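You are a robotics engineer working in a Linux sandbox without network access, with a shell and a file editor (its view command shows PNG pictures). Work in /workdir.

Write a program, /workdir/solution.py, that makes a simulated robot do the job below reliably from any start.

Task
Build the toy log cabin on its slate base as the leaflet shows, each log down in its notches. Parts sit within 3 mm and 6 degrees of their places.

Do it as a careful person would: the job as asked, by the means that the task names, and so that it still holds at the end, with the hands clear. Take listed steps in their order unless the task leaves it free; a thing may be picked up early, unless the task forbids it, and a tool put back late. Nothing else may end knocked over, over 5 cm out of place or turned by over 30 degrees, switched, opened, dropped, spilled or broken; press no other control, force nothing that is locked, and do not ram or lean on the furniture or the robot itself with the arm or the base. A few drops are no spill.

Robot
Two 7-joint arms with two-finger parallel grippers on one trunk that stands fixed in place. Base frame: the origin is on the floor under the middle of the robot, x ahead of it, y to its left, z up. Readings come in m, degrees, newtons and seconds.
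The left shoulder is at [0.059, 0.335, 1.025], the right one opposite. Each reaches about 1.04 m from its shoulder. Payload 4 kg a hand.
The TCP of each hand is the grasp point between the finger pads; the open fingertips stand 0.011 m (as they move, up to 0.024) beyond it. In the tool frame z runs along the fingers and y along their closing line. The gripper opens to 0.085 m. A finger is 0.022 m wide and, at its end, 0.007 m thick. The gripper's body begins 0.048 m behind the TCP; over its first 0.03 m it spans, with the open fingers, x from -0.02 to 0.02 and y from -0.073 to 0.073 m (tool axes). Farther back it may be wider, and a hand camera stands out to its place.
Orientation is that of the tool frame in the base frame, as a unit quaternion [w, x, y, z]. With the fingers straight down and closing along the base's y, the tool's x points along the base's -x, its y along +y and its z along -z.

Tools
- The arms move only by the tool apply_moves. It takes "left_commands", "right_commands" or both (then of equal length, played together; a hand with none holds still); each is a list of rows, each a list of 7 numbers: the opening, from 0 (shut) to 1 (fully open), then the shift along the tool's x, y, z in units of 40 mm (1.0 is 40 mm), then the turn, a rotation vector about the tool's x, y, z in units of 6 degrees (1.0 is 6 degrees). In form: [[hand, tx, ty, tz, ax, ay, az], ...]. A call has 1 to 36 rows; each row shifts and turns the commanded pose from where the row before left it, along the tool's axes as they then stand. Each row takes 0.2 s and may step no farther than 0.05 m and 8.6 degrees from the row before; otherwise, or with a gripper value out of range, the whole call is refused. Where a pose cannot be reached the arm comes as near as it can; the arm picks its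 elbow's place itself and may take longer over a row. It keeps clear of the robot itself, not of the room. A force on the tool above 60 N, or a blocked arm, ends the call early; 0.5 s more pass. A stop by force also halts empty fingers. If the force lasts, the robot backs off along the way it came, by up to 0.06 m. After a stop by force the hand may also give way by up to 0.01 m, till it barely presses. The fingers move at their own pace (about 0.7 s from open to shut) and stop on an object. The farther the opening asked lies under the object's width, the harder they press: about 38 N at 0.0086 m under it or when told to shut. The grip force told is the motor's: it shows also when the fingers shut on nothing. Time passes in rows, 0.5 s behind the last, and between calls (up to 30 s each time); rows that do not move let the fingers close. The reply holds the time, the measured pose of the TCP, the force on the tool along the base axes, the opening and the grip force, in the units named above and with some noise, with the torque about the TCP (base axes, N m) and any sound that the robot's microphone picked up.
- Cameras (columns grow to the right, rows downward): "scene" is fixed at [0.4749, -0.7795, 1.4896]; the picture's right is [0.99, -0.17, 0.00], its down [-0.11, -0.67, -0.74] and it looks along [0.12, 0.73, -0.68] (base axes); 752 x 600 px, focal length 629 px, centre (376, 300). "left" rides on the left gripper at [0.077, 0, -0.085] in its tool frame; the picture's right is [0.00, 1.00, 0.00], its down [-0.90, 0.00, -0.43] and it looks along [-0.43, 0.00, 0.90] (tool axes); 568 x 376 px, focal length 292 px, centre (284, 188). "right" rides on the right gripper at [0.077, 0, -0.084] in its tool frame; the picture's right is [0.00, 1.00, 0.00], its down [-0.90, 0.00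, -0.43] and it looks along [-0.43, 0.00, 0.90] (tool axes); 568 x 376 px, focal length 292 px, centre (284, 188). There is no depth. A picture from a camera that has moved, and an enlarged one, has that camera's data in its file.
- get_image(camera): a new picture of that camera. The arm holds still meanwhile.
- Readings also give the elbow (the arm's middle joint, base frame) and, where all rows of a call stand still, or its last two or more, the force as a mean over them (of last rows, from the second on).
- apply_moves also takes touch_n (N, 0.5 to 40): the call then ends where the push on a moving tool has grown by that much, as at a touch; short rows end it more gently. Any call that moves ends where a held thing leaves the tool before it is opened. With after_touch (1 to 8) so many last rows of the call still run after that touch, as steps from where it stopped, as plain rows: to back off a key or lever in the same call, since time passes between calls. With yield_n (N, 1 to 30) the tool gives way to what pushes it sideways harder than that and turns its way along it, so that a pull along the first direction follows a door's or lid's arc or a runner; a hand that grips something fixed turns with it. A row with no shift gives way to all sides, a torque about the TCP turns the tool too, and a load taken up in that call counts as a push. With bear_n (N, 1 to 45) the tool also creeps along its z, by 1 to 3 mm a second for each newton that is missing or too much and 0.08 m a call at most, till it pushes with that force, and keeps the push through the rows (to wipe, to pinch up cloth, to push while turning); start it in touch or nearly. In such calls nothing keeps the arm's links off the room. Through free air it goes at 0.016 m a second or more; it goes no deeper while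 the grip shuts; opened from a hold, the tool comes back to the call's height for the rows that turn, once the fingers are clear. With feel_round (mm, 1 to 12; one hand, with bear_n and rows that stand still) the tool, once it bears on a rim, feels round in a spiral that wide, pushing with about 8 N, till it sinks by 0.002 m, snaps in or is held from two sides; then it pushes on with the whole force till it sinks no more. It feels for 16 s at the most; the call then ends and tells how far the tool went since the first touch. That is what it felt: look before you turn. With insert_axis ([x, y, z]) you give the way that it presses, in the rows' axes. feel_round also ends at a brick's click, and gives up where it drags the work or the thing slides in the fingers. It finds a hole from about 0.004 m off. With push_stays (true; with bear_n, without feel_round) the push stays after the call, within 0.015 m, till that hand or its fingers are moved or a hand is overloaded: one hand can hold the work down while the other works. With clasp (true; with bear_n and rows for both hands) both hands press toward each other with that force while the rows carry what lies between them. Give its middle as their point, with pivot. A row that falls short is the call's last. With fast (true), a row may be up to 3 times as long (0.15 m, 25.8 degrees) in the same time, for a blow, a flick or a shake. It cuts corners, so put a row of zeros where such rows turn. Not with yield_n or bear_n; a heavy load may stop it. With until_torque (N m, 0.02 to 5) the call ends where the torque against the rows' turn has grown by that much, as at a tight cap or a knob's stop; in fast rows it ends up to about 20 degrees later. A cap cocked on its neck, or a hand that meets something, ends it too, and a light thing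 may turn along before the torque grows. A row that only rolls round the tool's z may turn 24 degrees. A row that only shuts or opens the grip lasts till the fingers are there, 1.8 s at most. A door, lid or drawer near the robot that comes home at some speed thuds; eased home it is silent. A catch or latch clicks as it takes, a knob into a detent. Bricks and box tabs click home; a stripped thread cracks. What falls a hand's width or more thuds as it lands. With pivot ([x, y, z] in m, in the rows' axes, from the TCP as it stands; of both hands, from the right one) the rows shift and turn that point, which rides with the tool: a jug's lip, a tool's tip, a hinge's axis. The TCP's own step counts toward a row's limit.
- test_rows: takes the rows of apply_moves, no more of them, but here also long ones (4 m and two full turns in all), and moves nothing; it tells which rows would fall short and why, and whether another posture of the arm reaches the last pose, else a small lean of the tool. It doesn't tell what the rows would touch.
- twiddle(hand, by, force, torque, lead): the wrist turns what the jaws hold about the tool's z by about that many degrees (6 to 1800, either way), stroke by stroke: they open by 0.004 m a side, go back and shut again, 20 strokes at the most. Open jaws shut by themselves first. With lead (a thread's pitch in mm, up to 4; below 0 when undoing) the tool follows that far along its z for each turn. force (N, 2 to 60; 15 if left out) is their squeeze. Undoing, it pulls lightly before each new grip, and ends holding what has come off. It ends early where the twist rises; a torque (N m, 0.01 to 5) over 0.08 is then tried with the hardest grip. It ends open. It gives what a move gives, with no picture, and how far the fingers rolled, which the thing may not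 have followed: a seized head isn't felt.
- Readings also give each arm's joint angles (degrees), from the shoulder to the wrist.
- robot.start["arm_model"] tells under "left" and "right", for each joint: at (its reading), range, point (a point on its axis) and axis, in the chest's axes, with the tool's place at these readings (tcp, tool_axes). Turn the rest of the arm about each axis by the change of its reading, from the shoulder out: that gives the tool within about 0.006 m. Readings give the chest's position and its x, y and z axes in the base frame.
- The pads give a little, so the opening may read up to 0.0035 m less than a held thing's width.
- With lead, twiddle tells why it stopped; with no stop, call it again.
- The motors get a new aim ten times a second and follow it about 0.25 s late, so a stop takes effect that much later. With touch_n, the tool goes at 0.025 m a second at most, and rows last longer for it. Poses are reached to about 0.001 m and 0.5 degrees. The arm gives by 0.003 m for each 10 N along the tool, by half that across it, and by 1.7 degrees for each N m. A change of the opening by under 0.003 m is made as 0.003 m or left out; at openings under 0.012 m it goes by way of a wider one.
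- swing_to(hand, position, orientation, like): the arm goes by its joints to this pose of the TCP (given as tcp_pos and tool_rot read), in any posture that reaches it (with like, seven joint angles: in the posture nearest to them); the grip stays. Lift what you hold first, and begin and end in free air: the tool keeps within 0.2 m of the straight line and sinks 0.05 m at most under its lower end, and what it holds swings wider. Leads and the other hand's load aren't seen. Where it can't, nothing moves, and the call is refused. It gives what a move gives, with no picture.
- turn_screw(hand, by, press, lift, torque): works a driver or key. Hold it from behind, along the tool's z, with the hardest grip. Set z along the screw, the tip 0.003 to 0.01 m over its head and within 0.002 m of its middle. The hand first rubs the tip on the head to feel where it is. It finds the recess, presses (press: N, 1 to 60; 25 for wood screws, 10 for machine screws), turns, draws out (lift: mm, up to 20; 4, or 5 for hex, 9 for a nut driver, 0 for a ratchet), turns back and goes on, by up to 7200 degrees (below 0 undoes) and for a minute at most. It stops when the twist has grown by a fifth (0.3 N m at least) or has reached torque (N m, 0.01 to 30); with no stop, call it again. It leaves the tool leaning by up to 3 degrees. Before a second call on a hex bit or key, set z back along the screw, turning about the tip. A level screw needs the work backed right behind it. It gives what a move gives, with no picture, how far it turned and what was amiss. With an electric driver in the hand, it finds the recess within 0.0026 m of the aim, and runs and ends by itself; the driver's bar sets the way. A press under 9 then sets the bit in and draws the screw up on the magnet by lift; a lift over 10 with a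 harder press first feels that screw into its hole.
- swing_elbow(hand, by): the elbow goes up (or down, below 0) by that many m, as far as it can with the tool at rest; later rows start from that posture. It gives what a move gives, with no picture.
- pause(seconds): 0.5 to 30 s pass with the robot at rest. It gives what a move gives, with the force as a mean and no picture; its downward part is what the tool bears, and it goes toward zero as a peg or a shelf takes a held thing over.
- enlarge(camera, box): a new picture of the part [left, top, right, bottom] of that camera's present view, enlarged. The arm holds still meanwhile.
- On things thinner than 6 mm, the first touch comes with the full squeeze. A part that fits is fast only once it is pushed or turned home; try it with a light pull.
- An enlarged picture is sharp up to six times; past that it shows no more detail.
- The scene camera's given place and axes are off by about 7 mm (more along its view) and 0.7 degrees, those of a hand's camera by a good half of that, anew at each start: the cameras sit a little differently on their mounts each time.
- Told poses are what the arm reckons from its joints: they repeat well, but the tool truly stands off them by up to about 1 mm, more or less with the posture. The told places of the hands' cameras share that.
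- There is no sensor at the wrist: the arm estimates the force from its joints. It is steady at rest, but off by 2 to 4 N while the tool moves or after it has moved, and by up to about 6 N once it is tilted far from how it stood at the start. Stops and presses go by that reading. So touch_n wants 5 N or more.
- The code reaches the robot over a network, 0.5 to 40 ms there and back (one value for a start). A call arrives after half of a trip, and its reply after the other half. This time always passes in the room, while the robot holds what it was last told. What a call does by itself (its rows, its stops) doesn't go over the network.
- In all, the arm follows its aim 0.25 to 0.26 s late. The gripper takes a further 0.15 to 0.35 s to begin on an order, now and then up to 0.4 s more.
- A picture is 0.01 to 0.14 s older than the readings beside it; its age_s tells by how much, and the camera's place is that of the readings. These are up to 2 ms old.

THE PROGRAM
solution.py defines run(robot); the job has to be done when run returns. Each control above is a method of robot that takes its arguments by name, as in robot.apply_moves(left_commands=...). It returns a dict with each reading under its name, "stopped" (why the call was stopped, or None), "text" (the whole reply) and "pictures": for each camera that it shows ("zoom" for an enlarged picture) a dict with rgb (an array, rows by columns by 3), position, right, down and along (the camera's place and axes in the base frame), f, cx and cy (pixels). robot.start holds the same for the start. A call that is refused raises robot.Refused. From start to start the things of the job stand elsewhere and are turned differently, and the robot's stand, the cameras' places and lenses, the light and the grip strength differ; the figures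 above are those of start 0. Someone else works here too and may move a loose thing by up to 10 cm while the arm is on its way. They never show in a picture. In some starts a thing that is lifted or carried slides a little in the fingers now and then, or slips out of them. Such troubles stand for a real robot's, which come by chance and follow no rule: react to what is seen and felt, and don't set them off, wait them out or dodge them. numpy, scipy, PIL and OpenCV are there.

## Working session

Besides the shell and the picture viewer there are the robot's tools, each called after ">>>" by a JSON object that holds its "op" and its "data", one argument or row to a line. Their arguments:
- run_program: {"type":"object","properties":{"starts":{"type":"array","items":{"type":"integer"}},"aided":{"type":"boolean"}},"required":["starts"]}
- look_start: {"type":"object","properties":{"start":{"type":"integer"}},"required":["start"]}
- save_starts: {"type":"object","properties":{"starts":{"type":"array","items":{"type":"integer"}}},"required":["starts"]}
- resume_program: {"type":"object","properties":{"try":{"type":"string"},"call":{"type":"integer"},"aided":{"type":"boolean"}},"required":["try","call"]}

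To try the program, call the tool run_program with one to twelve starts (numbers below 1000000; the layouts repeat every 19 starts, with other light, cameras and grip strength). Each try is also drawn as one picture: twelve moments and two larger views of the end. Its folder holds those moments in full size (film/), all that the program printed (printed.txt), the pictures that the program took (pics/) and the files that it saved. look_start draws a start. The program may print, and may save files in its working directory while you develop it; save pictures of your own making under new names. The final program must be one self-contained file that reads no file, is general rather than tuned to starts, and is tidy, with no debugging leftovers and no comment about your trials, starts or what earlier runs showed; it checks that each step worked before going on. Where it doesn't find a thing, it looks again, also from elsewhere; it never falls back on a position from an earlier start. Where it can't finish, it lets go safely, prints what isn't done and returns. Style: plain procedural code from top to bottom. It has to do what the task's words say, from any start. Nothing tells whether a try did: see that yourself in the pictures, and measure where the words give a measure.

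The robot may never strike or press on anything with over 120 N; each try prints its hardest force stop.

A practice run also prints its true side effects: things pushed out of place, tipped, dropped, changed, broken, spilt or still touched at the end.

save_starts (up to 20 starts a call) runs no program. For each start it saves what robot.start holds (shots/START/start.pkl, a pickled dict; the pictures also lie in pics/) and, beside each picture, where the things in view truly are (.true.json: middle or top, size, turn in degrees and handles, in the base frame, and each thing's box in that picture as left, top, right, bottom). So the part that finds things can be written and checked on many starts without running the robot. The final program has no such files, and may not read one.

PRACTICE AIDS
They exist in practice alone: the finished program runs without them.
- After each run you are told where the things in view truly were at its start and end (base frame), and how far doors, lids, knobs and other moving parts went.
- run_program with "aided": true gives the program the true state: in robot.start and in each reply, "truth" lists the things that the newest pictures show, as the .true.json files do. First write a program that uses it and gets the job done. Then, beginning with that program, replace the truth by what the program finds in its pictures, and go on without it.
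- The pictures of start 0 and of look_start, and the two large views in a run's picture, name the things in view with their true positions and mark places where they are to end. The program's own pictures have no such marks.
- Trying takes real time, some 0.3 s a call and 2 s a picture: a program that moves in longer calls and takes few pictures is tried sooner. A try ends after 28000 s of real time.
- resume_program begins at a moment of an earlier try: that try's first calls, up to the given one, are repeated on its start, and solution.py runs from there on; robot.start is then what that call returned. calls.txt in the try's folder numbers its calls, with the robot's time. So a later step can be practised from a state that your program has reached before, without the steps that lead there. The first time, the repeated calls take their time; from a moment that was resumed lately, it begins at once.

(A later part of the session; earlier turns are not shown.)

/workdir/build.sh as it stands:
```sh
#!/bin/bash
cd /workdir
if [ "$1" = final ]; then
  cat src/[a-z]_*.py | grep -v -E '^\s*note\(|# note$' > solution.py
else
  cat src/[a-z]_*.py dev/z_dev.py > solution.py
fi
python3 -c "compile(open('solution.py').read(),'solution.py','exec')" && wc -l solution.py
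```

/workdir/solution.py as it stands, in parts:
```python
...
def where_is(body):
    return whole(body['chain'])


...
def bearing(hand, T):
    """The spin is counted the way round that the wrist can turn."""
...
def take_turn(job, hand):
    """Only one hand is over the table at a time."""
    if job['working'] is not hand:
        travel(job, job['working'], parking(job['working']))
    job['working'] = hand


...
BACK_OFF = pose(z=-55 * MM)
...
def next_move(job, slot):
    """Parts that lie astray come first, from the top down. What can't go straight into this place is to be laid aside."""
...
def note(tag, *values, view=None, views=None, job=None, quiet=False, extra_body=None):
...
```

```bash
cd /workdir; grep -v '~' runs/038_start71/notes.txt | sed -n '3,32p' | cut -c1-190; echo ...; grep -v '~' runs/038_start71/notes.txt | grep -A9 -E '^ (396|480|721) PLAN' | cut -c1-190; echo ...;  grep -v '~' runs/038_start71/notes.txt | sed -n '/PLAN left gable/,$p' | head -16 | cut -c1-190
```

```text
   0 mounts [-2.4 0.0 1.1 -0.2 0.1 -0.1] [1.5 0.6 4.0 0.1 -0.1 0.1] 
  64 PLAN lower back long log left 1.8 [4.8 4.9 6. ] [ 0.76  0.23  0.77 20.   -0.33 -0.93] [  0.75   0.08   0.79   0.25 -20.   -89.28]  
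  81 pre 0.92 tool [-0.3 -0.1 0.1 -0.0 0.0 0.1] part [-0.1 -0.0 0.1 0.0 0.0 -0.0] #1
  87 grip 0.0268 [-0.2, 1.1, 1.1] [-0.3 0.2 0.3 0.2 -0.0 -0.2] 
  91 short [-1.7 -0.2 -6.3 0.3 -0.2 -2.5] [175.5, -82.5, 95.0, 35.5, 65.0, 82.4, 56.1] 
  92 short [-1.8 -0.1 -2.9 0.5 -0.1 -0.4] [175.2, -82.8, 94.9, 36.3, 65.2, 81.8, 57.8] 
  94 load 1 0.91 0.99 tool [-0.1 0.5 0.1 -0.1 0.0 -0.0] grip [0.2 0.0 -0.7 1.8 -0.0 0.2] #2
  94 short [4.8 1.6 -16.6 2.2 -0.1 -0.0] [175.3, -82.9, 95.0, 36.5, 65.3, 81.5, 57.5] 
  94 AGAIN 
  96 short [3.5 0.8 -14.3 2.4 0.1 -0.5] [175.5, -82.8, 90.8, 35.9, 68.8, 83.9, 56.5] 
  96 short [2.5 0.8 -13.2 2.4 0.1 -0.5] [175.3, -82.3, 93.2, 36.1, 66.5, 83.0, 56.8] 
  97 short [1.4 1.4 -11.2 2.4 0.1 -0.5] [175.0, -82.4, 93.2, 36.8, 66.6, 82.7, 56.5] 
  97 load 1 0.95 0.97 tool [-0.3 0.6 0.1 -0.1 0.0 -0.0] grip [-0.0 -0.0 -0.0 0.7 -0.3 0.0] #3
  98 short [5.7 2.5 -25.5 2.4 0.6 0.3] [175.4, -82.9, 93.0, 35.2, 66.2, 83.3, 57.8] 
  98 AGAIN 
  99 short [3.5 1.9 -24.4 2.8 0.8 -0.7] [175.4, -82.2, 90.3, 34.8, 68.3, 85.2, 56.8] 
  99 load 1 0.94 0.95 tool [-0.2 0.4 0.3 -0.1 0.0 -0.0] grip [0.0 -0.0 -0.3 0.0 -0.1 0.0] #4
 100 short [6.7 3.4 -37.8 2.8 0.6 -0.6] [175.3, -81.7, 93.5, 35.2, 65.3, 83.9, 57.7] 
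 100 AGAIN 
 101 short [5.2 2.6 -33.5 2.9 0.8 -0.7] [175.4, -79.6, 97.1, 34.6, 61.1, 83.6, 57.9] 
 109 ASIDE long log [601.6 479.5 750.7 0.1 -0.4 -60.2] 
 113 aside 0.0388 
 163 survey {} 0.74 
 163 PLAN lower back long log left 1.9 [6.  4.9 6. ] [ 0.74  0.29  0.77 19.77 -3.   -8.61] [  0.75   0.08   0.79   0.24 -20.   -89.3 ]  
 176 pre 0.89 tool [-0.2 0.0 -0.2 0.0 0.0 0.0] part [0.0 -0.0 -0.2 0.0 0.0 -0.1] #5
 181 grip 0.0268 [-0.3, -0.1, 1.8] [0.8 0.6 0.2 0.1 -0.0 0.2] 
 185 short [-2.1 0.0 -6.9 0.5 -0.2 -1.1] [175.4, -82.5, 94.7, 35.9, 65.2, 82.3, 57.7] 
 186 short [-2.6 0.2 -3.7 0.5 -0.2 -1.1] [175.3, -82.1, 97.0, 36.1, 63.1, 81.3, 57.9] 
 187 short [-1.3 0.6 -2.9 0.4 -0.2 -0.6] [175.5, -83.0, 94.2, 36.0, 66.0, 82.2, 57.9] 
 194 ASIDE long log [717.7 270.7 751.7 -0.1 0.3 150.5] 
...
 396 PLAN upper back long log left 1.8 [6. 6. 6.] [ 0.77  0.35  0.77 19.96 -1.32 -3.79] [  0.75   0.08   0.81   0.24 -20.   -89.31]  
 401 short [-4.8 0.0 2.7 0.4 0.1 0.5] [-75.4, 24.5, -81.7, 104.1, 28.9, 59.0, -14.9] 
 406 pre 0.95 tool [-0.2 -0.3 -0.5 -0.1 -0.0 -0.0] part [-0.0 -0.0 0.3 -0.0 -0.0 0.0] #26
 412 grip 0.0268 [-0.8, 1.1, 1.9] [-0.2 -0.2 -1.0 -0.1 0.0 -0.8] 
 416 short [-8.1 -3.0 -10.5 1.4 -0.3 -3.8] [175.1, -81.0, 93.0, 35.1, 66.2, 84.4, 54.0] 
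 423 ASIDE long log [750.8 300.0 752.2 0.4 -0.0 120.0] 
 427 aside 0.0388 
 458 short [0.6 -3.9 -1.6 0.4 -0.2 0.4] [9.9, 44.0, -32.4, 82.4, 39.7, 33.3, -117.9] 
 469 short [-4.3 -0.7 2.3 0.4 0.2 0.5] [-75.2, 24.3, -81.4, 104.0, 28.5, 59.0, -14.7] 
 480 survey {} 0.7398 
 480 PLAN upper back long log left 1.2 [6. 6. 6.] [  0.75   0.31   0.77  10.02 -16.98 -59.12] [  0.75   0.08   0.81   0.24 -20.   -89.3 ]  
 492 pre 0.95 tool [-0.2 0.6 -0.9 -0.1 0.1 -0.1] part [-0.3 0.0 0.4 -0.0 0.0 0.0] #27
 497 grip 0.0268 [0.2, 0.2, 0.5] [0.5 0.1 -0.4 -0.2 -0.3 0.0] 
 500 short [-10.3 0.2 -8.3 0.6 0.0 -1.7] [175.3, -81.0, 94.3, 34.5, 64.6, 84.7, 57.9] 
 501 short [-8.6 1.6 -6.6 0.3 0.0 -1.2] [175.4, -81.1, 94.3, 34.6, 64.6, 84.7, 58.1] 
 501 short [-8.1 1.9 -6.0 0.3 0.0 -1.2] [175.5, -81.1, 94.3, 34.6, 64.6, 84.6, 58.1] 
 508 ASIDE long log [750.5 299.5 753.2 -0.1 -0.0 120.0] 
 512 aside 0.0388 
 542 short [0.7 -3.6 -1.3 0.3 -0.1 0.4] [9.5, 44.3, -33.3, 82.3, 40.8, 33.7, -118.6] 
 554 short [-4.8 0.4 3.3 0.5 -0.1 0.6] [-75.2, 24.6, -81.4, 103.9, 28.7, 59.2, -14.8] 
--
 721 PLAN top back long log left 2.2 [5.8 6.  6. ] [  0.6    0.49   0.77  10.25 -17.49 -60.29] [  0.75   0.08   0.83   0.25 -20.   -89.29]  
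 726 short [-4.0 0.3 3.3 0.4 0.3 0.4] [-75.9, 28.1, -86.1, 104.1, 33.7, 61.1, -19.5] 
 732 pre 0.92 tool [-0.5 0.9 -0.1 0.0 0.0 -0.0] part [-0.0 0.0 0.0 0.0 0.0 0.0] #51
 737 grip 0.0268 [-0.8, 1.1, 0.3] [-0.3 -1.0 0.1 0.7 0.2 -0.7] 
 741 short [-7.2 -3.5 -9.2 1.2 0.0 -1.3] [175.3, -78.0, 97.4, 34.3, 60.7, 84.1, 57.6] 
 742 short [-6.1 -2.2 -6.6 0.8 0.4 -0.8] [175.2, -78.3, 97.1, 34.5, 60.6, 83.9, 58.1] 
 743 short [-5.0 -1.8 -6.4 0.8 0.4 -0.8] [175.3, -78.3, 97.1, 34.6, 60.7, 83.9, 57.9] 
 750 ASIDE long log [690.5 331.0 751.6 0.3 0.2 -90.0] 
 754 aside 0.0388 
 786 short [0.8 -3.0 -1.9 0.2 -0.4 0.5] [7.7, 44.2, -36.6, 81.4, 41.9, 36.1, -118.7] 
...
 864 PLAN left gable left 3.1 [6. 6. 6.] [ 0.69 -0.13  0.79 28.65  8.91 17.28] [ 0.69  0.14  0.86 30.    0.38  0.72]  
 868 short [56.0 -154.3 -11.2 -25.7 -13.2 66.3] [175.4, -75.5, 90.3, 65.6, 79.7, 82.0, -7.8] 
 886 short [3.0 0.1 -2.2 0.4 -0.0 0.7] [-7.7, 29.2, -56.1, 97.8, 51.0, 54.7, -68.4] 
 892 short [-3.3 0.3 1.9 0.4 -0.0 0.7] [-32.5, 48.1, -58.5, 70.6, 50.1, 58.6, -26.0] 
 900 short [1.6 -3.9 -2.2 0.1 -0.5 0.6] [7.8, 43.7, -36.4, 80.6, 40.2, 37.0, -117.4] 
 912 short [-4.8 -0.7 2.5 0.5 -0.1 0.8] [-75.3, 25.4, -82.6, 103.8, 29.8, 59.8, -16.2] 
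 922 survey {} 0.7399 
 922 PLAN left gable left 3.1 [6. 6. 6.] [ 0.69 -0.13  0.79 28.64  8.92 17.29] [ 0.69  0.14  0.86 30.    0.37  0.7 ]  
 933 short [62.9 -137.7 -45.1 -18.8 -0.5 60.9] [175.4, -68.9, 94.5, 79.6, 89.0, 75.1, -28.8] 
 951 short [3.1 -0.1 -1.1 0.4 -0.3 0.4] [-7.2, 29.2, -55.4, 97.6, 50.4, 54.6, -67.7] 
 958 short [-2.9 1.0 1.4 0.4 -0.3 0.4] [-32.2, 47.9, -57.9, 70.2, 49.3, 58.7, -25.2] 
 965 short [1.2 -4.5 -2.2 0.2 -0.3 1.0] [8.2, 43.5, -35.6, 80.7, 39.8, 36.6, -117.6] 
 977 short [-5.1 -1.0 3.0 0.6 -0.4 0.5] [-74.9, 25.4, -82.1, 103.7, 29.5, 60.0, -15.8] 
 987 survey {} 0.74 
 987 PLAN left gable left 3.1 [6. 6. 6.] [ 0.69 -0.13  0.79 28.65  8.91 17.28] [ 0.69  0.14  0.86 30.    0.37  0.71]  
 998 short [62.4 -138.1 -45.3 -18.7 -0.7 60.8] [175.4, -71.3, 90.7, 79.7, 92.1, 78.4, -29.1] 
```

```bash
cd /workdir; grep -E "wrist|short" runs/038_start62/notes.txt | head -12 | cut -c1-150; python3 - <<'E'
import pickle,glob,re,numpy as np
d=pickle.load(open(sorted(glob.glob('shots/*/start.pkl'))[0],'rb'))
for h in ('left','right'): print(h, d['arm_model'][h]['range'])
for f in sorted(glob.glob('runs/0[23]*/notes.txt')):
    J=[eval(m) for m in re.findall(r'(\[(?:-?[\d.]+, ){6}-?[\d.]+\])',open(f).read())]
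    if not J: continue
    J=np.array(J)
    if (J[:,1]<0).any() or (abs(J[:,0])>110).any(): print(f, (J[:,1]<0).sum(), len(J), J[J[:,1].argmin()], abs(J[:,0]).max())
E
```

```text
   0 ~detect short log [0.91] 
   0 ~detect short log [0.94] 
   0 ~detect short log [0.9] 
   0 ~detect short log [0.38] 
   0 ~detect short log [0.35] 
   0 ~detect short log [0.92] 
  93 ~wrist left [175.2, -80.0, 95.3, 46.5, 80.2, 83.0, 27.6] 
  96 short [-37.9 2.3 -12.9 1.3 -4.4 -23.8] [175.2, -80.0, 95.3, 46.5, 80.2, 83.0, 27.6] 
  96 ~wrist left [126.8, -80.6, 92.4, 81.4, 81.9, 76.5, 33.0] 
 100 ~wrist left [126.5, -82.7, 94.1, 82.5, 84.0, 73.9, 32.3] 
 102 ~wrist left [126.6, -82.8, 94.2, 82.3, 84.0, 73.9, 32.3] 
 103 ~wrist left [126.6, -82.8, 94.2, 82.3, 84.0, 73.9, 32.3] 
left [[-175.0, 175.0], [-126.0, 126.0], [-175.0, 175.0], [2.0, 145.0], [-175.0, 175.0], [-117.0, 117.0], [-175.0, 175.0]]
right [[-175.0, 175.0], [-126.0, 126.0], [-175.0, 175.0], [2.0, 145.0], [-175.0, 175.0], [-117.0, 117.0], [-175.0, 175.0]]
runs/020_start19/notes.txt 1 42 [ 18.2  -0.4  36.8 112.6  -5.9  54.1  21.5] 74.6
runs/020_start20/notes.txt 1 39 [-1.140e+01 -1.000e-01  7.000e+00  1.122e+02 -6.100e+00  5.400e+01
  2.090e+01] 48.3
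runs/038_start62/notes.txt 104 121 [157.5 -93.5  75.1  65.1  95.   82.3 -11.2] 175.4
runs/038_start71/notes.txt 123 160 [116.3 -92.2  83.3  87.4  80.7  79.7  36.5] 175.5
```

```bash
cd /workdir; cat > dev/x_joints.py <<'E'
_travel = travel
def travel(job, hand, goal):
    r = _travel(job, hand, goal)
    note('J', hand['name'], bearing(hand, goal).round(2), job['reply'][hand['name'] + '_joint angles'])
    return r
def build(job):
    slot = job['slots'][0]; plan = next_move(job, slot); hand = plan['hand']; take_turn(job, hand)
    travel(job, hand, where_is(plan['part']) @ plan['flip'] @ plan['grip'] @ BACK_OFF)
def last_look(robot): pass
E
./build.sh; cat dev/x_joints.py >> solution.py
```

```text
1696 solution.py
```

>>> {"op": "run_program", "data": {
  "starts": [62,71],
  "aided": true
}}

```text
start 62: the program ran to its end; ended at 100 s after 29 calls; force stops 0; side effects: none; picture: runs/039_start62/film.png
truly, at the start (base frame, m): slate base middle [0.71, 0.056, 0.754], turned -93.0 degrees; long log middle [0.861, 0.434, 0.752], turned 18.0 degrees; stub log middle [0.542, 0.169, 0.752], turned -100.0 degrees; stub log middle [0.57, 0.084, 0.752], turned -84.0 degrees; short log middle [0.559, 0.343, 0.752], turned -97.0 degrees; short log middle [0.618, 0.296, 0.752], turned -89.0 degrees; long log middle [0.77, 0.337, 0.752], turned 3.0 degrees; stub log middle [0.555, -0.019, 0.752], turned -98.0 degrees; stub log middle [0.557, -0.118, 0.752], turned -92.0 degrees; short log middle [0.537, -0.245, 0.752], turned -97.0 degrees; short log middle [0.603, -0.256, 0.752], turned -98.0 degrees; long log middle [0.768, 0.275, 0.752], turned -4.0 degrees; long log middle [0.765, 0.224, 0.752], turned -1.0 degrees; gable middle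 [0.835, -0.138, 0.768], turned 5.0 degrees; gable middle [0.731, -0.204, 0.768], turned 0.0 degrees; chimney middle [0.547, -0.406, 0.811], turned -8.0 degrees
truly, at the end (base frame, m): slate base middle [0.71, 0.056, 0.754], turned -93.0 degrees; long log middle [0.861, 0.434, 0.752], turned 18.0 degrees; stub log middle [0.542, 0.169, 0.752], turned -100.0 degrees; stub log middle [0.57, 0.084, 0.752], turned -84.0 degrees; short log middle [0.559, 0.343, 0.752], turned -97.0 degrees; short log middle [0.618, 0.296, 0.752], turned -89.0 degrees; long log middle [0.77, 0.337, 0.752], turned 3.0 degrees; stub log middle [0.555, -0.019, 0.752], turned -98.0 degrees; stub log middle [0.557, -0.118, 0.752], turned -92.0 degrees; short log middle [0.537, -0.245, 0.752], turned -97.0 degrees; short log middle [0.603, -0.256, 0.752], turned -98.0 degrees; long log middle [0.768, 0.275, 0.752], turned -4.0 degrees; long log middle [0.765, 0.224, 0.752], turned -1.0 degrees; gable middle [0.835, -0.138, 0.768], turned 5.0 degrees; gable middle [0.731, -0.204, 0.768], turned 0.0 degrees; chimney middle [0.547, -0.406, 0.811], turned -8.0 degrees
Not built in: lower back long log, lower left stub log, lower right stub log, lower left short log, lower right short log, upper back long log, upper left stub log, upper right stub log, upper left short log, upper right short log, top back long log, top front long log, left gable, right gable, stone chimney, back roof, front roof

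start 71: the program ran to its end; ended at 82 s after 29 calls; force stops 0; side effects: none; picture: runs/039_start71/film.png
truly, at the start (base frame, m): slate base middle [0.703, 0.057, 0.754], turned -89.0 degrees; long log middle [0.808, 0.428, 0.752], turned -17.0 degrees; stub log middle [0.538, 0.2, 0.752], turned -91.0 degrees; stub log middle [0.532, 0.103, 0.752], turned -98.0 degrees; short log middle [0.534, 0.365, 0.752], turned -85.0 degrees; short log middle [0.589, 0.32, 0.752], turned -88.0 degrees; long log middle [0.779, 0.35, 0.752], turned -4.0 degrees; stub log middle [0.557, 0.001, 0.752], turned -102.0 degrees; stub log middle [0.573, -0.085, 0.752], turned -98.0 degrees; short log middle [0.537, -0.259, 0.752], turned -81.0 degrees; short log middle [0.617, -0.287, 0.752], turned -72.0 degrees; long log middle [0.749, 0.286, 0.752], turned -9.0 degrees; long log middle [0.765, 0.224, 0.752], turned -1.0 degrees; gable middle [0.702, -0.131, 0.768], turned 17.0 degrees; gable middle [0.761, -0.204, 0.768], turned -5.0 degrees; chimney middle [0.532, -0.419, 0.811], turned 4.0 degrees
truly, at the end (base frame, m): slate base middle [0.703, 0.057, 0.754], turned -89.0 degrees; long log middle [0.808, 0.428, 0.752], turned -17.0 degrees; stub log middle [0.538, 0.2, 0.752], turned -91.0 degrees; stub log middle [0.532, 0.103, 0.752], turned -98.0 degrees; short log middle [0.534, 0.365, 0.752], turned -85.0 degrees; short log middle [0.589, 0.32, 0.752], turned -88.0 degrees; long log middle [0.779, 0.35, 0.752], turned -4.0 degrees; stub log middle [0.557, 0.001, 0.752], turned -102.0 degrees; stub log middle [0.573, -0.085, 0.752], turned -98.0 degrees; short log middle [0.537, -0.259, 0.752], turned -81.0 degrees; short log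 middle [0.617, -0.287, 0.752], turned -72.0 degrees; long log middle [0.749, 0.286, 0.752], turned -9.0 degrees; long log middle [0.765, 0.224, 0.752], turned -1.0 degrees; gable middle [0.702, -0.131, 0.768], turned 17.0 degrees; gable middle [0.761, -0.204, 0.768], turned -5.0 degrees; chimney middle [0.532, -0.419, 0.811], turned 4.0 degrees
Not built in: lower back long log, lower left stub log, lower right stub log, lower left short log, lower right short log, upper back long log, upper left stub log, upper right stub log, upper left short log, upper right short log, top back long log, top front long log, left gable, right gable, stone chimney, back roof, front roof
```

```bash
cd /workdir; for s in 62 71; do grep " J " runs/039_start$s/notes.txt | cut -c1-150; echo; done; python3 - <<'E'
import pickle,glob,numpy as np
for f in sorted(glob.glob('shots/*/start.pkl'))[:19]:
    d=pickle.load(open(f,'rb')); print(f.split('/')[1], d['left_joint angles'], d['right_joint angles'], d['chest position'])
E
```

```text
   0 J right [ 0.47 -0.42  1.03 15.   -0.   -0.  ] [-22.9, 7.0, -8.3, 104.3, -3.5, 54.3, 16.4] 
   0 J left [ 0.55  0.12  0.99 25.   -0.    0.  ] [168.2, -27.4, 122.9, 101.1, 50.3, 52.5, -66.7] 
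   0 J left [ 0.74  0.12  0.99 25.   -0.    0.  ] [175.4, -50.4, 123.5, 63.0, 58.6, 67.3, -48.4] 
   0 J left [ 0.74  0.38  0.99 25.   -0.    0.  ] [142.7, -49.3, 114.9, 72.9, 54.7, 60.8, -27.1] 
   0 J left [ 0.55  0.38  0.99 25.   -0.    0.  ] [113.9, -29.9, 100.4, 110.8, 47.1, 45.1, -34.5] 
   0 J left [ 0.47  0.42  1.03 15.   -0.    0.  ] [98.7, -29.4, 86.8, 106.3, 36.0, 63.3, -21.7] 
   0 J right [ 0.54 -0.12  0.99 25.   -0.   -0.  ] [20.4, 19.7, -13.6, 99.6, 26.7, 42.7, -49.4] 
   0 J right [ 0.73 -0.12  0.99 25.   -0.   -0.  ] [14.0, 42.2, -15.0, 61.4, 24.0, 55.9, -33.1] 
   0 J right [ 0.73 -0.38  0.99 25.   -0.   -0.  ] [-17.2, 38.0, -22.4, 71.1, 17.0, 48.8, -6.4] 
   0 J right [ 0.54 -0.38  0.99 25.   -0.   -0.  ] [-32.2, 14.7, -29.4, 108.6, 9.2, 33.8, -1.5] 
   0 J right [  0.66  -0.     0.89  25.    15.   -60.  ] [25.1, 41.1, -4.6, 83.3, 3.9, 26.7, -90.9] 
   0 J right [ 0.65  0.05  0.91 20.   20.   90.  ] [7.0, 51.8, -46.5, 74.1, 44.9, 41.8, 30.5] 
   0 J right [ 0.47 -0.42  1.03 15.   -0.   -0.  ] [-50.6, 9.9, -41.0, 103.6, 4.7, 54.4, 8.3] 
   0 J left [  0.66   0.14   0.9   25.   -15.    60.  ] [165.0, -41.7, 138.8, 95.4, 39.8, 26.6, -103.7] 
   0 J left [  0.65   0.09   0.91  20.   -20.   -90.  ] [156.9, -60.2, 103.5, 89.6, 68.3, 51.5, 26.4] 
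   0 J left [ 0.75  0.21  0.83 10.16  7.75 -1.65] [175.2, -66.8, 130.1, 52.3, 58.7, 73.2, -35.2] 
   0 J left [ 0.47  0.42  1.03 15.   -0.    0.  ] [98.1, -26.1, 90.1, 106.1, 31.4, 61.2, -17.3] 

   0 J right [ 0.47 -0.42  1.03 15.   -0.   -0.  ] [-11.8, 6.7, 4.1, 104.5, -5.3, 54.7, 18.4] 
   0 J left [ 0.55  0.12  0.99 25.   -0.    0.  ] [167.2, -28.5, 120.6, 100.7, 51.6, 54.2, -67.1] 
   0 J left [ 0.74  0.12  0.99 25.   -0.    0.  ] [175.2, -50.7, 122.8, 62.9, 59.3, 67.6, -48.3] 
   0 J left [ 0.74  0.38  0.99 25.   -0.    0.  ] [142.5, -49.5, 114.4, 72.9, 55.4, 61.1, -27.1] 
   0 J left [ 0.55  0.38  0.99 25.   -0.    0.  ] [114.1, -30.3, 100.1, 110.6, 47.9, 45.6, -34.9] 
   0 J left [ 0.47  0.42  1.03 15.   -0.    0.  ] [99.0, -30.0, 86.6, 106.1, 36.4, 63.9, -22.0] 
   0 J right [ 0.55 -0.12  0.99 25.   -0.   -0.  ] [27.4, 19.3, -4.0, 99.3, 21.0, 41.7, -44.3] 
   0 J right [ 0.74 -0.12  0.99 25.   -0.   -0.  ] [18.3, 41.6, -5.4, 61.2, 15.4, 54.7, -28.1] 
   0 J right [ 0.74 -0.38  0.99 25.   -0.   -0.  ] [-11.8, 36.8, -11.8, 70.9, 7.3, 48.0, 0.1] 
   0 J right [ 0.55 -0.38  0.99 25.   -0.   -0.  ] [-20.9, 13.4, -15.5, 108.5, 1.3, 33.7, 5.6] 
   0 J right [  0.66  -0.     0.89  25.    15.   -60.  ] [29.5, 40.7, 2.3, 83.9, -6.8, 26.6, -82.7] 
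   0 J right [ 0.65  0.06  0.91 20.   20.   90.  ] [10.7, 48.8, -38.7, 75.4, 36.5, 38.1, 34.4] 
   0 J right [ 0.47 -0.42  1.03 15.   -0.   -0.  ] [-39.0, 7.9, -26.4, 104.2, -0.1, 53.9, 13.2] 
   0 J left [  0.66   0.15   0.9   25.   -15.    60.  ] [164.4, -41.0, 138.7, 96.8, 40.2, 26.1, -104.2] 
   0 J left [  0.65   0.09   0.91  20.   -20.   -90.  ] [156.1, -59.9, 102.9, 90.7, 68.2, 51.5, 25.8] 
   0 J left [ 0.74  0.23  0.82 20.   -0.32 -0.91] [163.9, -60.7, 128.8, 75.4, 63.5, 51.4, -46.7] 
   0 J left [ 0.47  0.42  1.03 15.   -0.    0.  ] [98.3, -27.3, 88.9, 106.2, 33.1, 61.9, -18.7] 

0 [-7.1, 15.1, -38.9, 86.7, 9.5, 81.6, 147.8] [4.7, 21.5, -34.5, 83.8, 12.3, 78.5, 140.2] [0.0001, -0.0002, 1.0248]
1 [-28.7, 27.7, -60.4, 86.3, 24.2, 80.2, 146.9] [-3.5, 32.6, -41.0, 78.5, 21.2, 76.6, 142.2] [0.0001, 0.0001, 1.0248]
10 [-11.1, 25.9, -38.5, 85.5, 16.4, 74.4, 150.9] [-14.3, 16.9, -49.0, 86.8, 12.7, 82.1, 144.7] [-0.0, -0.0, 1.0248]
1000 [-8.1, 14.5, -38.9, 87.3, 9.1, 81.5, 148.7] [1.5, 20.5, -37.1, 83.7, 12.4, 79.9, 140.9] [0.0001, 0.0001, 1.0249]
1001 [8.4, 16.7, -23.9, 83.8, 6.8, 80.9, 147.5] [-16.0, 30.7, -49.6, 86.4, 23.7, 73.8, 143.8] [-0.0001, 0.0, 1.0249]
1002 [-15.6, 23.3, -42.7, 79.9, 15.7, 82.7, 153.3] [-3.2, 31.1, -40.9, 74.4, 20.0, 81.6, 143.6] [-0.0001, 0.0001, 1.0249]
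1003 [-9.7, 15.0, -41.0, 89.0, 10.0, 79.6, 147.9] [-0.6, 31.3, -36.5, 76.7, 18.5, 77.9, 144.1] [0.0, 0.0, 1.0247]
1004 [-16.6, 34.3, -61.3, 76.4, 29.8, 86.1, 138.1] [-23.9, 29.9, -61.7, 79.7, 26.2, 85.5, 143.5] [-0.0001, 0.0001, 1.0248]
1005 [2.7, 14.0, -27.0, 84.3, 6.3, 83.3, 150.3] [-2.0, 19.3, -40.0, 82.7, 12.4, 82.5, 142.0] [-0.0002, 0.0, 1.0249]
1006 [-30.7, 33.3, -59.6, 81.9, 28.6, 80.9, 150.8] [-17.3, 19.6, -55.5, 87.7, 16.2, 81.3, 140.8] [-0.0001, -0.0002, 1.0248]
1007 [-30.6, 30.7, -64.4, 89.2, 28.1, 78.0, 143.6] [-2.1, 32.2, -40.5, 75.4, 20.5, 79.5, 142.5] [0.0002, 0.0, 1.0248]
1008 [-28.0, 38.1, -56.5, 80.0, 31.7, 78.5, 151.0] [-1.6, 19.9, -40.2, 83.3, 12.8, 81.4, 141.2] [0.0003, -0.0002, 1.0248]
1009 [-8.4, 30.0, -43.3, 80.1, 20.6, 77.8, 144.7] [2.5, 21.0, -37.3, 81.5, 12.6, 81.8, 140.3] [-0.0, -0.0001, 1.0247]
1010 [-10.0, 24.6, -38.2, 79.5, 15.1, 81.0, 152.0] [-2.5, 32.3, -40.7, 76.3, 20.7, 78.7, 142.4] [-0.0001, -0.0, 1.0249]
1011 [-36.3, 25.1, -66.7, 82.3, 23.0, 87.3, 150.6] [-6.9, 18.8, -43.9, 85.7, 13.1, 80.7, 142.4] [-0.0001, -0.0003, 1.0249]
1012 [-27.7, 36.5, -71.7, 84.8, 34.7, 83.5, 135.6] [-4.7, 34.0, -43.2, 80.7, 23.5, 74.4, 140.3] [0.0, 0.0, 1.0247]
1013 [-7.2, 17.5, -23.9, 81.3, 7.1, 82.7, 163.5] [1.6, 21.0, -38.7, 80.6, 13.0, 83.0, 140.0] [0.0, -0.0002, 1.0249]
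1014 [-30.9, 46.4, -71.6, 79.5, 43.7, 84.3, 141.3] [-24.0, 32.6, -59.0, 89.7, 28.8, 74.2, 140.8] [-0.0001, 0.0002, 1.0247]
1015 [-0.4, 16.3, -33.4, 84.9, 9.0, 81.4, 146.6] [-15.4, 29.6, -51.7, 79.3, 23.0, 81.9, 144.3] [0.0, 0.0001, 1.0247]
```

```bash
cd /workdir; ls; wc -l src/*; cat build.sh; cat src/c_motion.py
```

```text
build.sh
dev
pics
runs
shots
solution.py
src
src_v14
src_v16
src_v21
src_v24
src_v25
src_v26
start0
  214 src/a_geom.py
  208 src/b_vision.py
  214 src/c_motion.py
  248 src/d_find.py
  269 src/e_survey.py
  174 src/f_plan.py
  298 src/g_build.py
 1625 total
#!/bin/bash
cd /workdir
if [ "$1" = final ]; then
  cat src/[a-z]_*.py | grep -v -E '^\s*note\(|# note$' > solution.py
else
  cat src/[a-z]_*.py dev/z_dev.py > solution.py
fi
python3 -c "compile(open('solution.py').read(),'solution.py','exec')" && wc -l solution.py


# ---------------------------------------------------------------- moving the arms
#
# A bearing describes the tool by its place, the lean of its fingers from straight down (toward x and y) and
# its spin, which is zero with the camera on the far side.

DOWN = pose(roll=180)


def tool_pose(b):
    return nudge(np.r_[b[:3], np.radians([b[4], -b[3], 0])]) @ pose(yaw=b[5]) @ DOWN


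def bearing(hand, T):
    """The spin is counted the way round that the wrist can turn."""
    z = T[:3, 2]
    flat = np.hypot(z[0], z[1])
    lean = z[:2] / max(flat, 1e-9) * np.degrees(np.arctan2(flat, -z[2]))
    spin = -heading(inv(tool_pose([0, 0, 0, *lean, 0])) @ T)
    return np.r_[T[:3, 3], lean, hand['side'] * ((hand['side'] * spin + 215) % 360 - 215)]


def reading(job, hand):
    w, x, y, z = job['reply'][hand['name'] + '_tool_rot']
    return nudge(np.r_[job['reply'][hand['name'] + '_tcp_pos'], Rotation.from_quat([x, y, z, w]).as_rotvec()])


def width(job, hand):
    return job['reply'][hand['name'] + '_gripper_width']


def holding(job, hand):
    return abs(width(job, hand) - hand['size']) < 4.5 * MM


def make_hand(job, name):
    start, model = job['reply'], job['reply']['arm_model'][name]
    joints, chest = np.array(model['point']), np.array(start['chest axes'])
    hand = {'name': name, 'side': 1 if name == 'left' else -1, 'opening': FULL_OPENING, 'load': None,
            'shoulder': start['chest position'] + joints[1] @ chest, 'wrist': np.linalg.norm(joints[5] - model['tcp']),
            'upper arm': np.linalg.norm(joints[3] - joints[1]), 'forearm': np.linalg.norm(joints[5] - joints[3])}
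    hand['aim'] = reading(job, hand)
    hand['told'] = inv(hand['aim']) @ camera_pose(start['pictures'][name])
    hand['mount'] = link(hand['told'])
    return hand


def strain(hand, T):
    """How awkward this pose of the tool is for the arm: 0 if it is easy, infinite if it is out of reach."""
    upper, fore = hand['upper arm'], hand['forearm']
    reach = T[:3, 3] - hand['wrist'] * T[:3, 2] - hand['shoulder']
    length = np.linalg.norm(reach)
    spare = upper + fore - length
    if spare < 6 * MM or length < 0.3 or T[2, 2] > -0.45:
        return np.inf
    out = reach / length
    down = out * out[2] - [0, 0, 1]
    cosine = (fore ** 2 + length ** 2 - upper ** 2) / (2 * fore * length)
    forearm = out * cosine + down / np.linalg.norm(down) * np.sqrt(1 - cosine ** 2)
    bend = np.degrees(np.arccos(forearm @ T[:3, 2])) * np.sign((T[:3, 2] - forearm) @ (down - out) + 0.3)
    spin = hand['side'] * bearing(hand, T)[5]
    if bend > 105 or not -165 < spin < 130:
        return np.inf
    excess = [3.5 * (1 - spare / 0.035), (0.38 - length) / 0.04, min(1.2 * (1 - bend / 25), 1.5), abs(spin + 15) / 50 - 2,
              -hand['side'] * T[1, 3] / 0.12]
    return float((np.maximum(excess, 0) ** 2).sum())


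def between(hand, A, B, step, turn=8.0):
    """Evenly spaced poses from A (left out) to B."""
    a, b = bearing(hand, A), bearing(hand, B)
    change = b - a
    count = max(np.linalg.norm(change[:3]) / step, (np.linalg.norm(change[3:5]) + abs(change[5])) / turn)
    count = max(1, int(np.ceil(count - 1e-6)))
    return [tool_pose(a + change * (k + 1) / count) for k in range(count)]


def nearest_along(path, T):
    """The pose on this path that is nearest to T."""
    weights, options = np.array([1, 1, 1, 0.1, 0.1, 0.1]), [(np.inf, T)]
    for A, B in zip(path, path[1:]):
        row, there = offset(A, B) * weights, offset(A, T) * weights
        share = np.clip(row @ there / max(row @ row, 1e-12), 0, 1)
        options.append((np.linalg.norm(there - share * row), A @ nudge(share * offset(A, B))))
    return min(options, key=lambda option: option[0])[1]


def follow(job, hand, goals, step=0.04, still=0, **options):
    """Takes the tool through these poses. Returns why it was stopped, or None.

    Rows count from the commanded pose, which is kept as the hand's aim."""
    path = [hand['aim']]
    for goal in goals:
        path += between(hand, path[-1], goal, step)
    path += path[-1:] * still
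    for first in range(0, len(path) - 1, 36):
        stretch = path[first:first + 37]
        changes = np.array([offset(A, B) for A, B in zip(stretch, stretch[1:])])
        rows = np.c_[np.full(len(changes), hand['opening'] / FULL_OPENING), changes[:, :3] / 0.04, np.degrees(changes[:, 3:]) / 6]
        job['reply'] = job['robot'].apply_moves(**{hand['name'] + '_commands': rows.tolist()}, **options)
        hand['aim'] = stretch[-1]
        if job['reply']['stopped']:
            note('stopped', job['reply']['stopped'], quiet='as was asked' in job['reply']['stopped'])
            hand['aim'] = nearest_along(stretch, reading(job, hand))
            break
    return job['reply']['stopped']


def reach_for(job, hand, goals, step=0.04, within=3 * MM):
    """A move through free air that ends at rest. If it ends off the goal, that is made good unless something is in the way."""
    for _ in range(3):
        if follow(job, hand, goals, step, still=2):
            job['knocks'] += not hand['load'] or holding(job, hand)
            return False
        now, goal = reading(job, hand), goals[-1]
        miss = now[:3, 3] - goal[:3, 3]
        if close(goal, now, within, 1.2):
            hand['aim'] = shifted(goal, miss / 2)
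            return True
        if np.linalg.norm(job['reply'][hand['name'] + '_contact_force']) > 14:
            note('blocked way', fmt(offset(goal, now)), job['reply'][hand['name'] + '_contact_force'])
            return False
        note('short', fmt(offset(goal, now)), job['reply'][hand['name'] + '_joint angles'], quiet=close(goal, now, 3 * MM, 1.2))
        hand['aim'], goals = shifted(goal, miss * 0.8) if close(goal, now, 15 * MM, 1.2) else now, [goal]
        if not close(goal, now, 15 * MM, 4):
            break
    return close(goal, now, 3 * MM, 1.2)


def feel_for(job, hand, goal, force):
    """A slow, straight move that ends at a touch. Tells how much of the way is left."""
    way = goal[:3, 3] - hand['aim'][:3, 3]
    follow(job, hand, [goal], 5 * MM, touch_n=force)
    return (goal[:3, 3] - reading(job, hand)[:3, 3]) @ way / np.linalg.norm(way)


def parking(hand):
    return tool_pose([0.47, hand['side'] * 0.42, 1.03, 15, 0, 0])


def untwist(job, hand):
    """A wrist that has flipped over soon meets its stops, so the arm rises and swings back into its usual posture."""
    joints = job['reply'][hand['name'] + '_joint angles']
    if abs(joints[4]) < 100 or joints[5] > 0:
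        return False
    note('UNTWIST', joints, bearing(hand, hand['aim']).round(2))
    (x, _, z), goal = hand['aim'][:3, 3], parking(hand)
    follow(job, hand, [shifted(hand['aim'], [0, 0, 0.05]), shifted(hand['aim'], [min(0, 0.62 - x), 0, max(0.05, 1.03 - z)])])
    job['reply'] = job['robot'].swing_to(hand=hand['name'], position=goal[:3, 3].tolist(), like=[0, 10, 0, 100, 0, 55, 20],
                                         orientation=np.roll(Rotation.from_matrix(goal[:3, :3]).as_quat(), 1).tolist())
    hand['aim'] = reading(job, hand)
    return True


def low_route(job, hand, goal, margin=15 * MM):
    """A way to the goal that keeps as low as the things on the table allow, and no farther out than at either end."""
    points = hand_points(round(max(width(job, hand), hand['opening']), 3))
    if hand['load']:
        points = np.vstack([moved(hand['grip']['T'], hand['load']['shape']['edges'][::3, :3]), points])
    path = [hand['aim']] + between(hand, hand['aim'], goal, 13 * MM, 2.6)
    farthest = np.array([(moved(T, points) @ [1, 0, -0.4] + 0.4 * T[2, 3]).max() for T in path])
    limit = np.maximum(np.linspace(farthest[0], farthest[-1], len(path)), job['free out to'])
    path = [shifted(T, [min(0, allowed - x), 0, 0]) for T, allowed, x in zip(path, limit, farthest)]
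    heights = []
    for T in path:
        cloud = moved(T, points)
        lift = max(0, job['floor'] + LOG_HEIGHT * MM + 8 * MM - cloud[:, 2].min())
        while gap(cloud + [0, 0, lift], standing(job), margin) < margin:
            lift += 6 * MM
        heights.append(T[2, 3] + lift)
    heights = np.array([max(heights[max(0, k - 3):k + 4]) for k in range(len(path))])
    heights = np.minimum(np.maximum.accumulate(heights), np.maximum.accumulate(heights[::-1])[::-1])
    path = [shifted(T, [0, 0, z - T[2, 3]]) for T, z in zip(path, heights)]
    rise = between(hand, hand['aim'], path[0], 20 * MM) + [path[0]]
    return rise + path[3:-1:3] + [path[-1]] + between(hand, path[-1], goal, 20 * MM)


def travel(job, hand, goal):
    """Takes the hand to the goal over the things on the table, and tells whether it got there."""
    arrived = reach_for(job, hand, low_route(job, hand, goal), 0.045)
    if untwist(job, hand):
        return reach_for(job, hand, low_route(job, hand, goal), 0.045)
    return arrived


def standing(job):
    return job['cabin'] + job['loose'] + job['leaflet']


def set_fingers(job, hand, opening):
    hand['opening'] = min(opening, FULL_OPENING)
    return follow(job, hand, [], still=4)


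def take_view(job, hand):
    """A picture from the hand's camera, which also shows the fingers and what they hold."""
    picture = job['robot'].get_image(camera=hand['name'])['pictures'][hand['name']]
    tool = link(camera_pose(picture) @ inv(hand['told']))
    riders = [{'shape': finger_shape(width(job, hand)), 'chain': [tool]}]
    if hand['load']:
        riders.append({'shape': hand['load']['shape'], 'chain': [tool, hand['grip']]})
    return dict(make_view(picture, [tool, hand['mount']], riders), told=tool['T'].copy(), reading=reading(job, hand))


def arm_error(view):
    """Takes a pose as the fitted view shows it into the arm's own reckoning, which is slightly off."""
    return view['reading'] @ inv(view['chain'][0]['T'])


def viewpoint(hand, target, distance, lean=(25, 0), spin=0.0):
    """The tool's pose from which its camera looks at the target."""
    T = tool_pose([0, 0, 0, *lean, spin])
    return shifted(T, target - (T @ hand['told'] @ pose(z=distance))[:3, 3])
```

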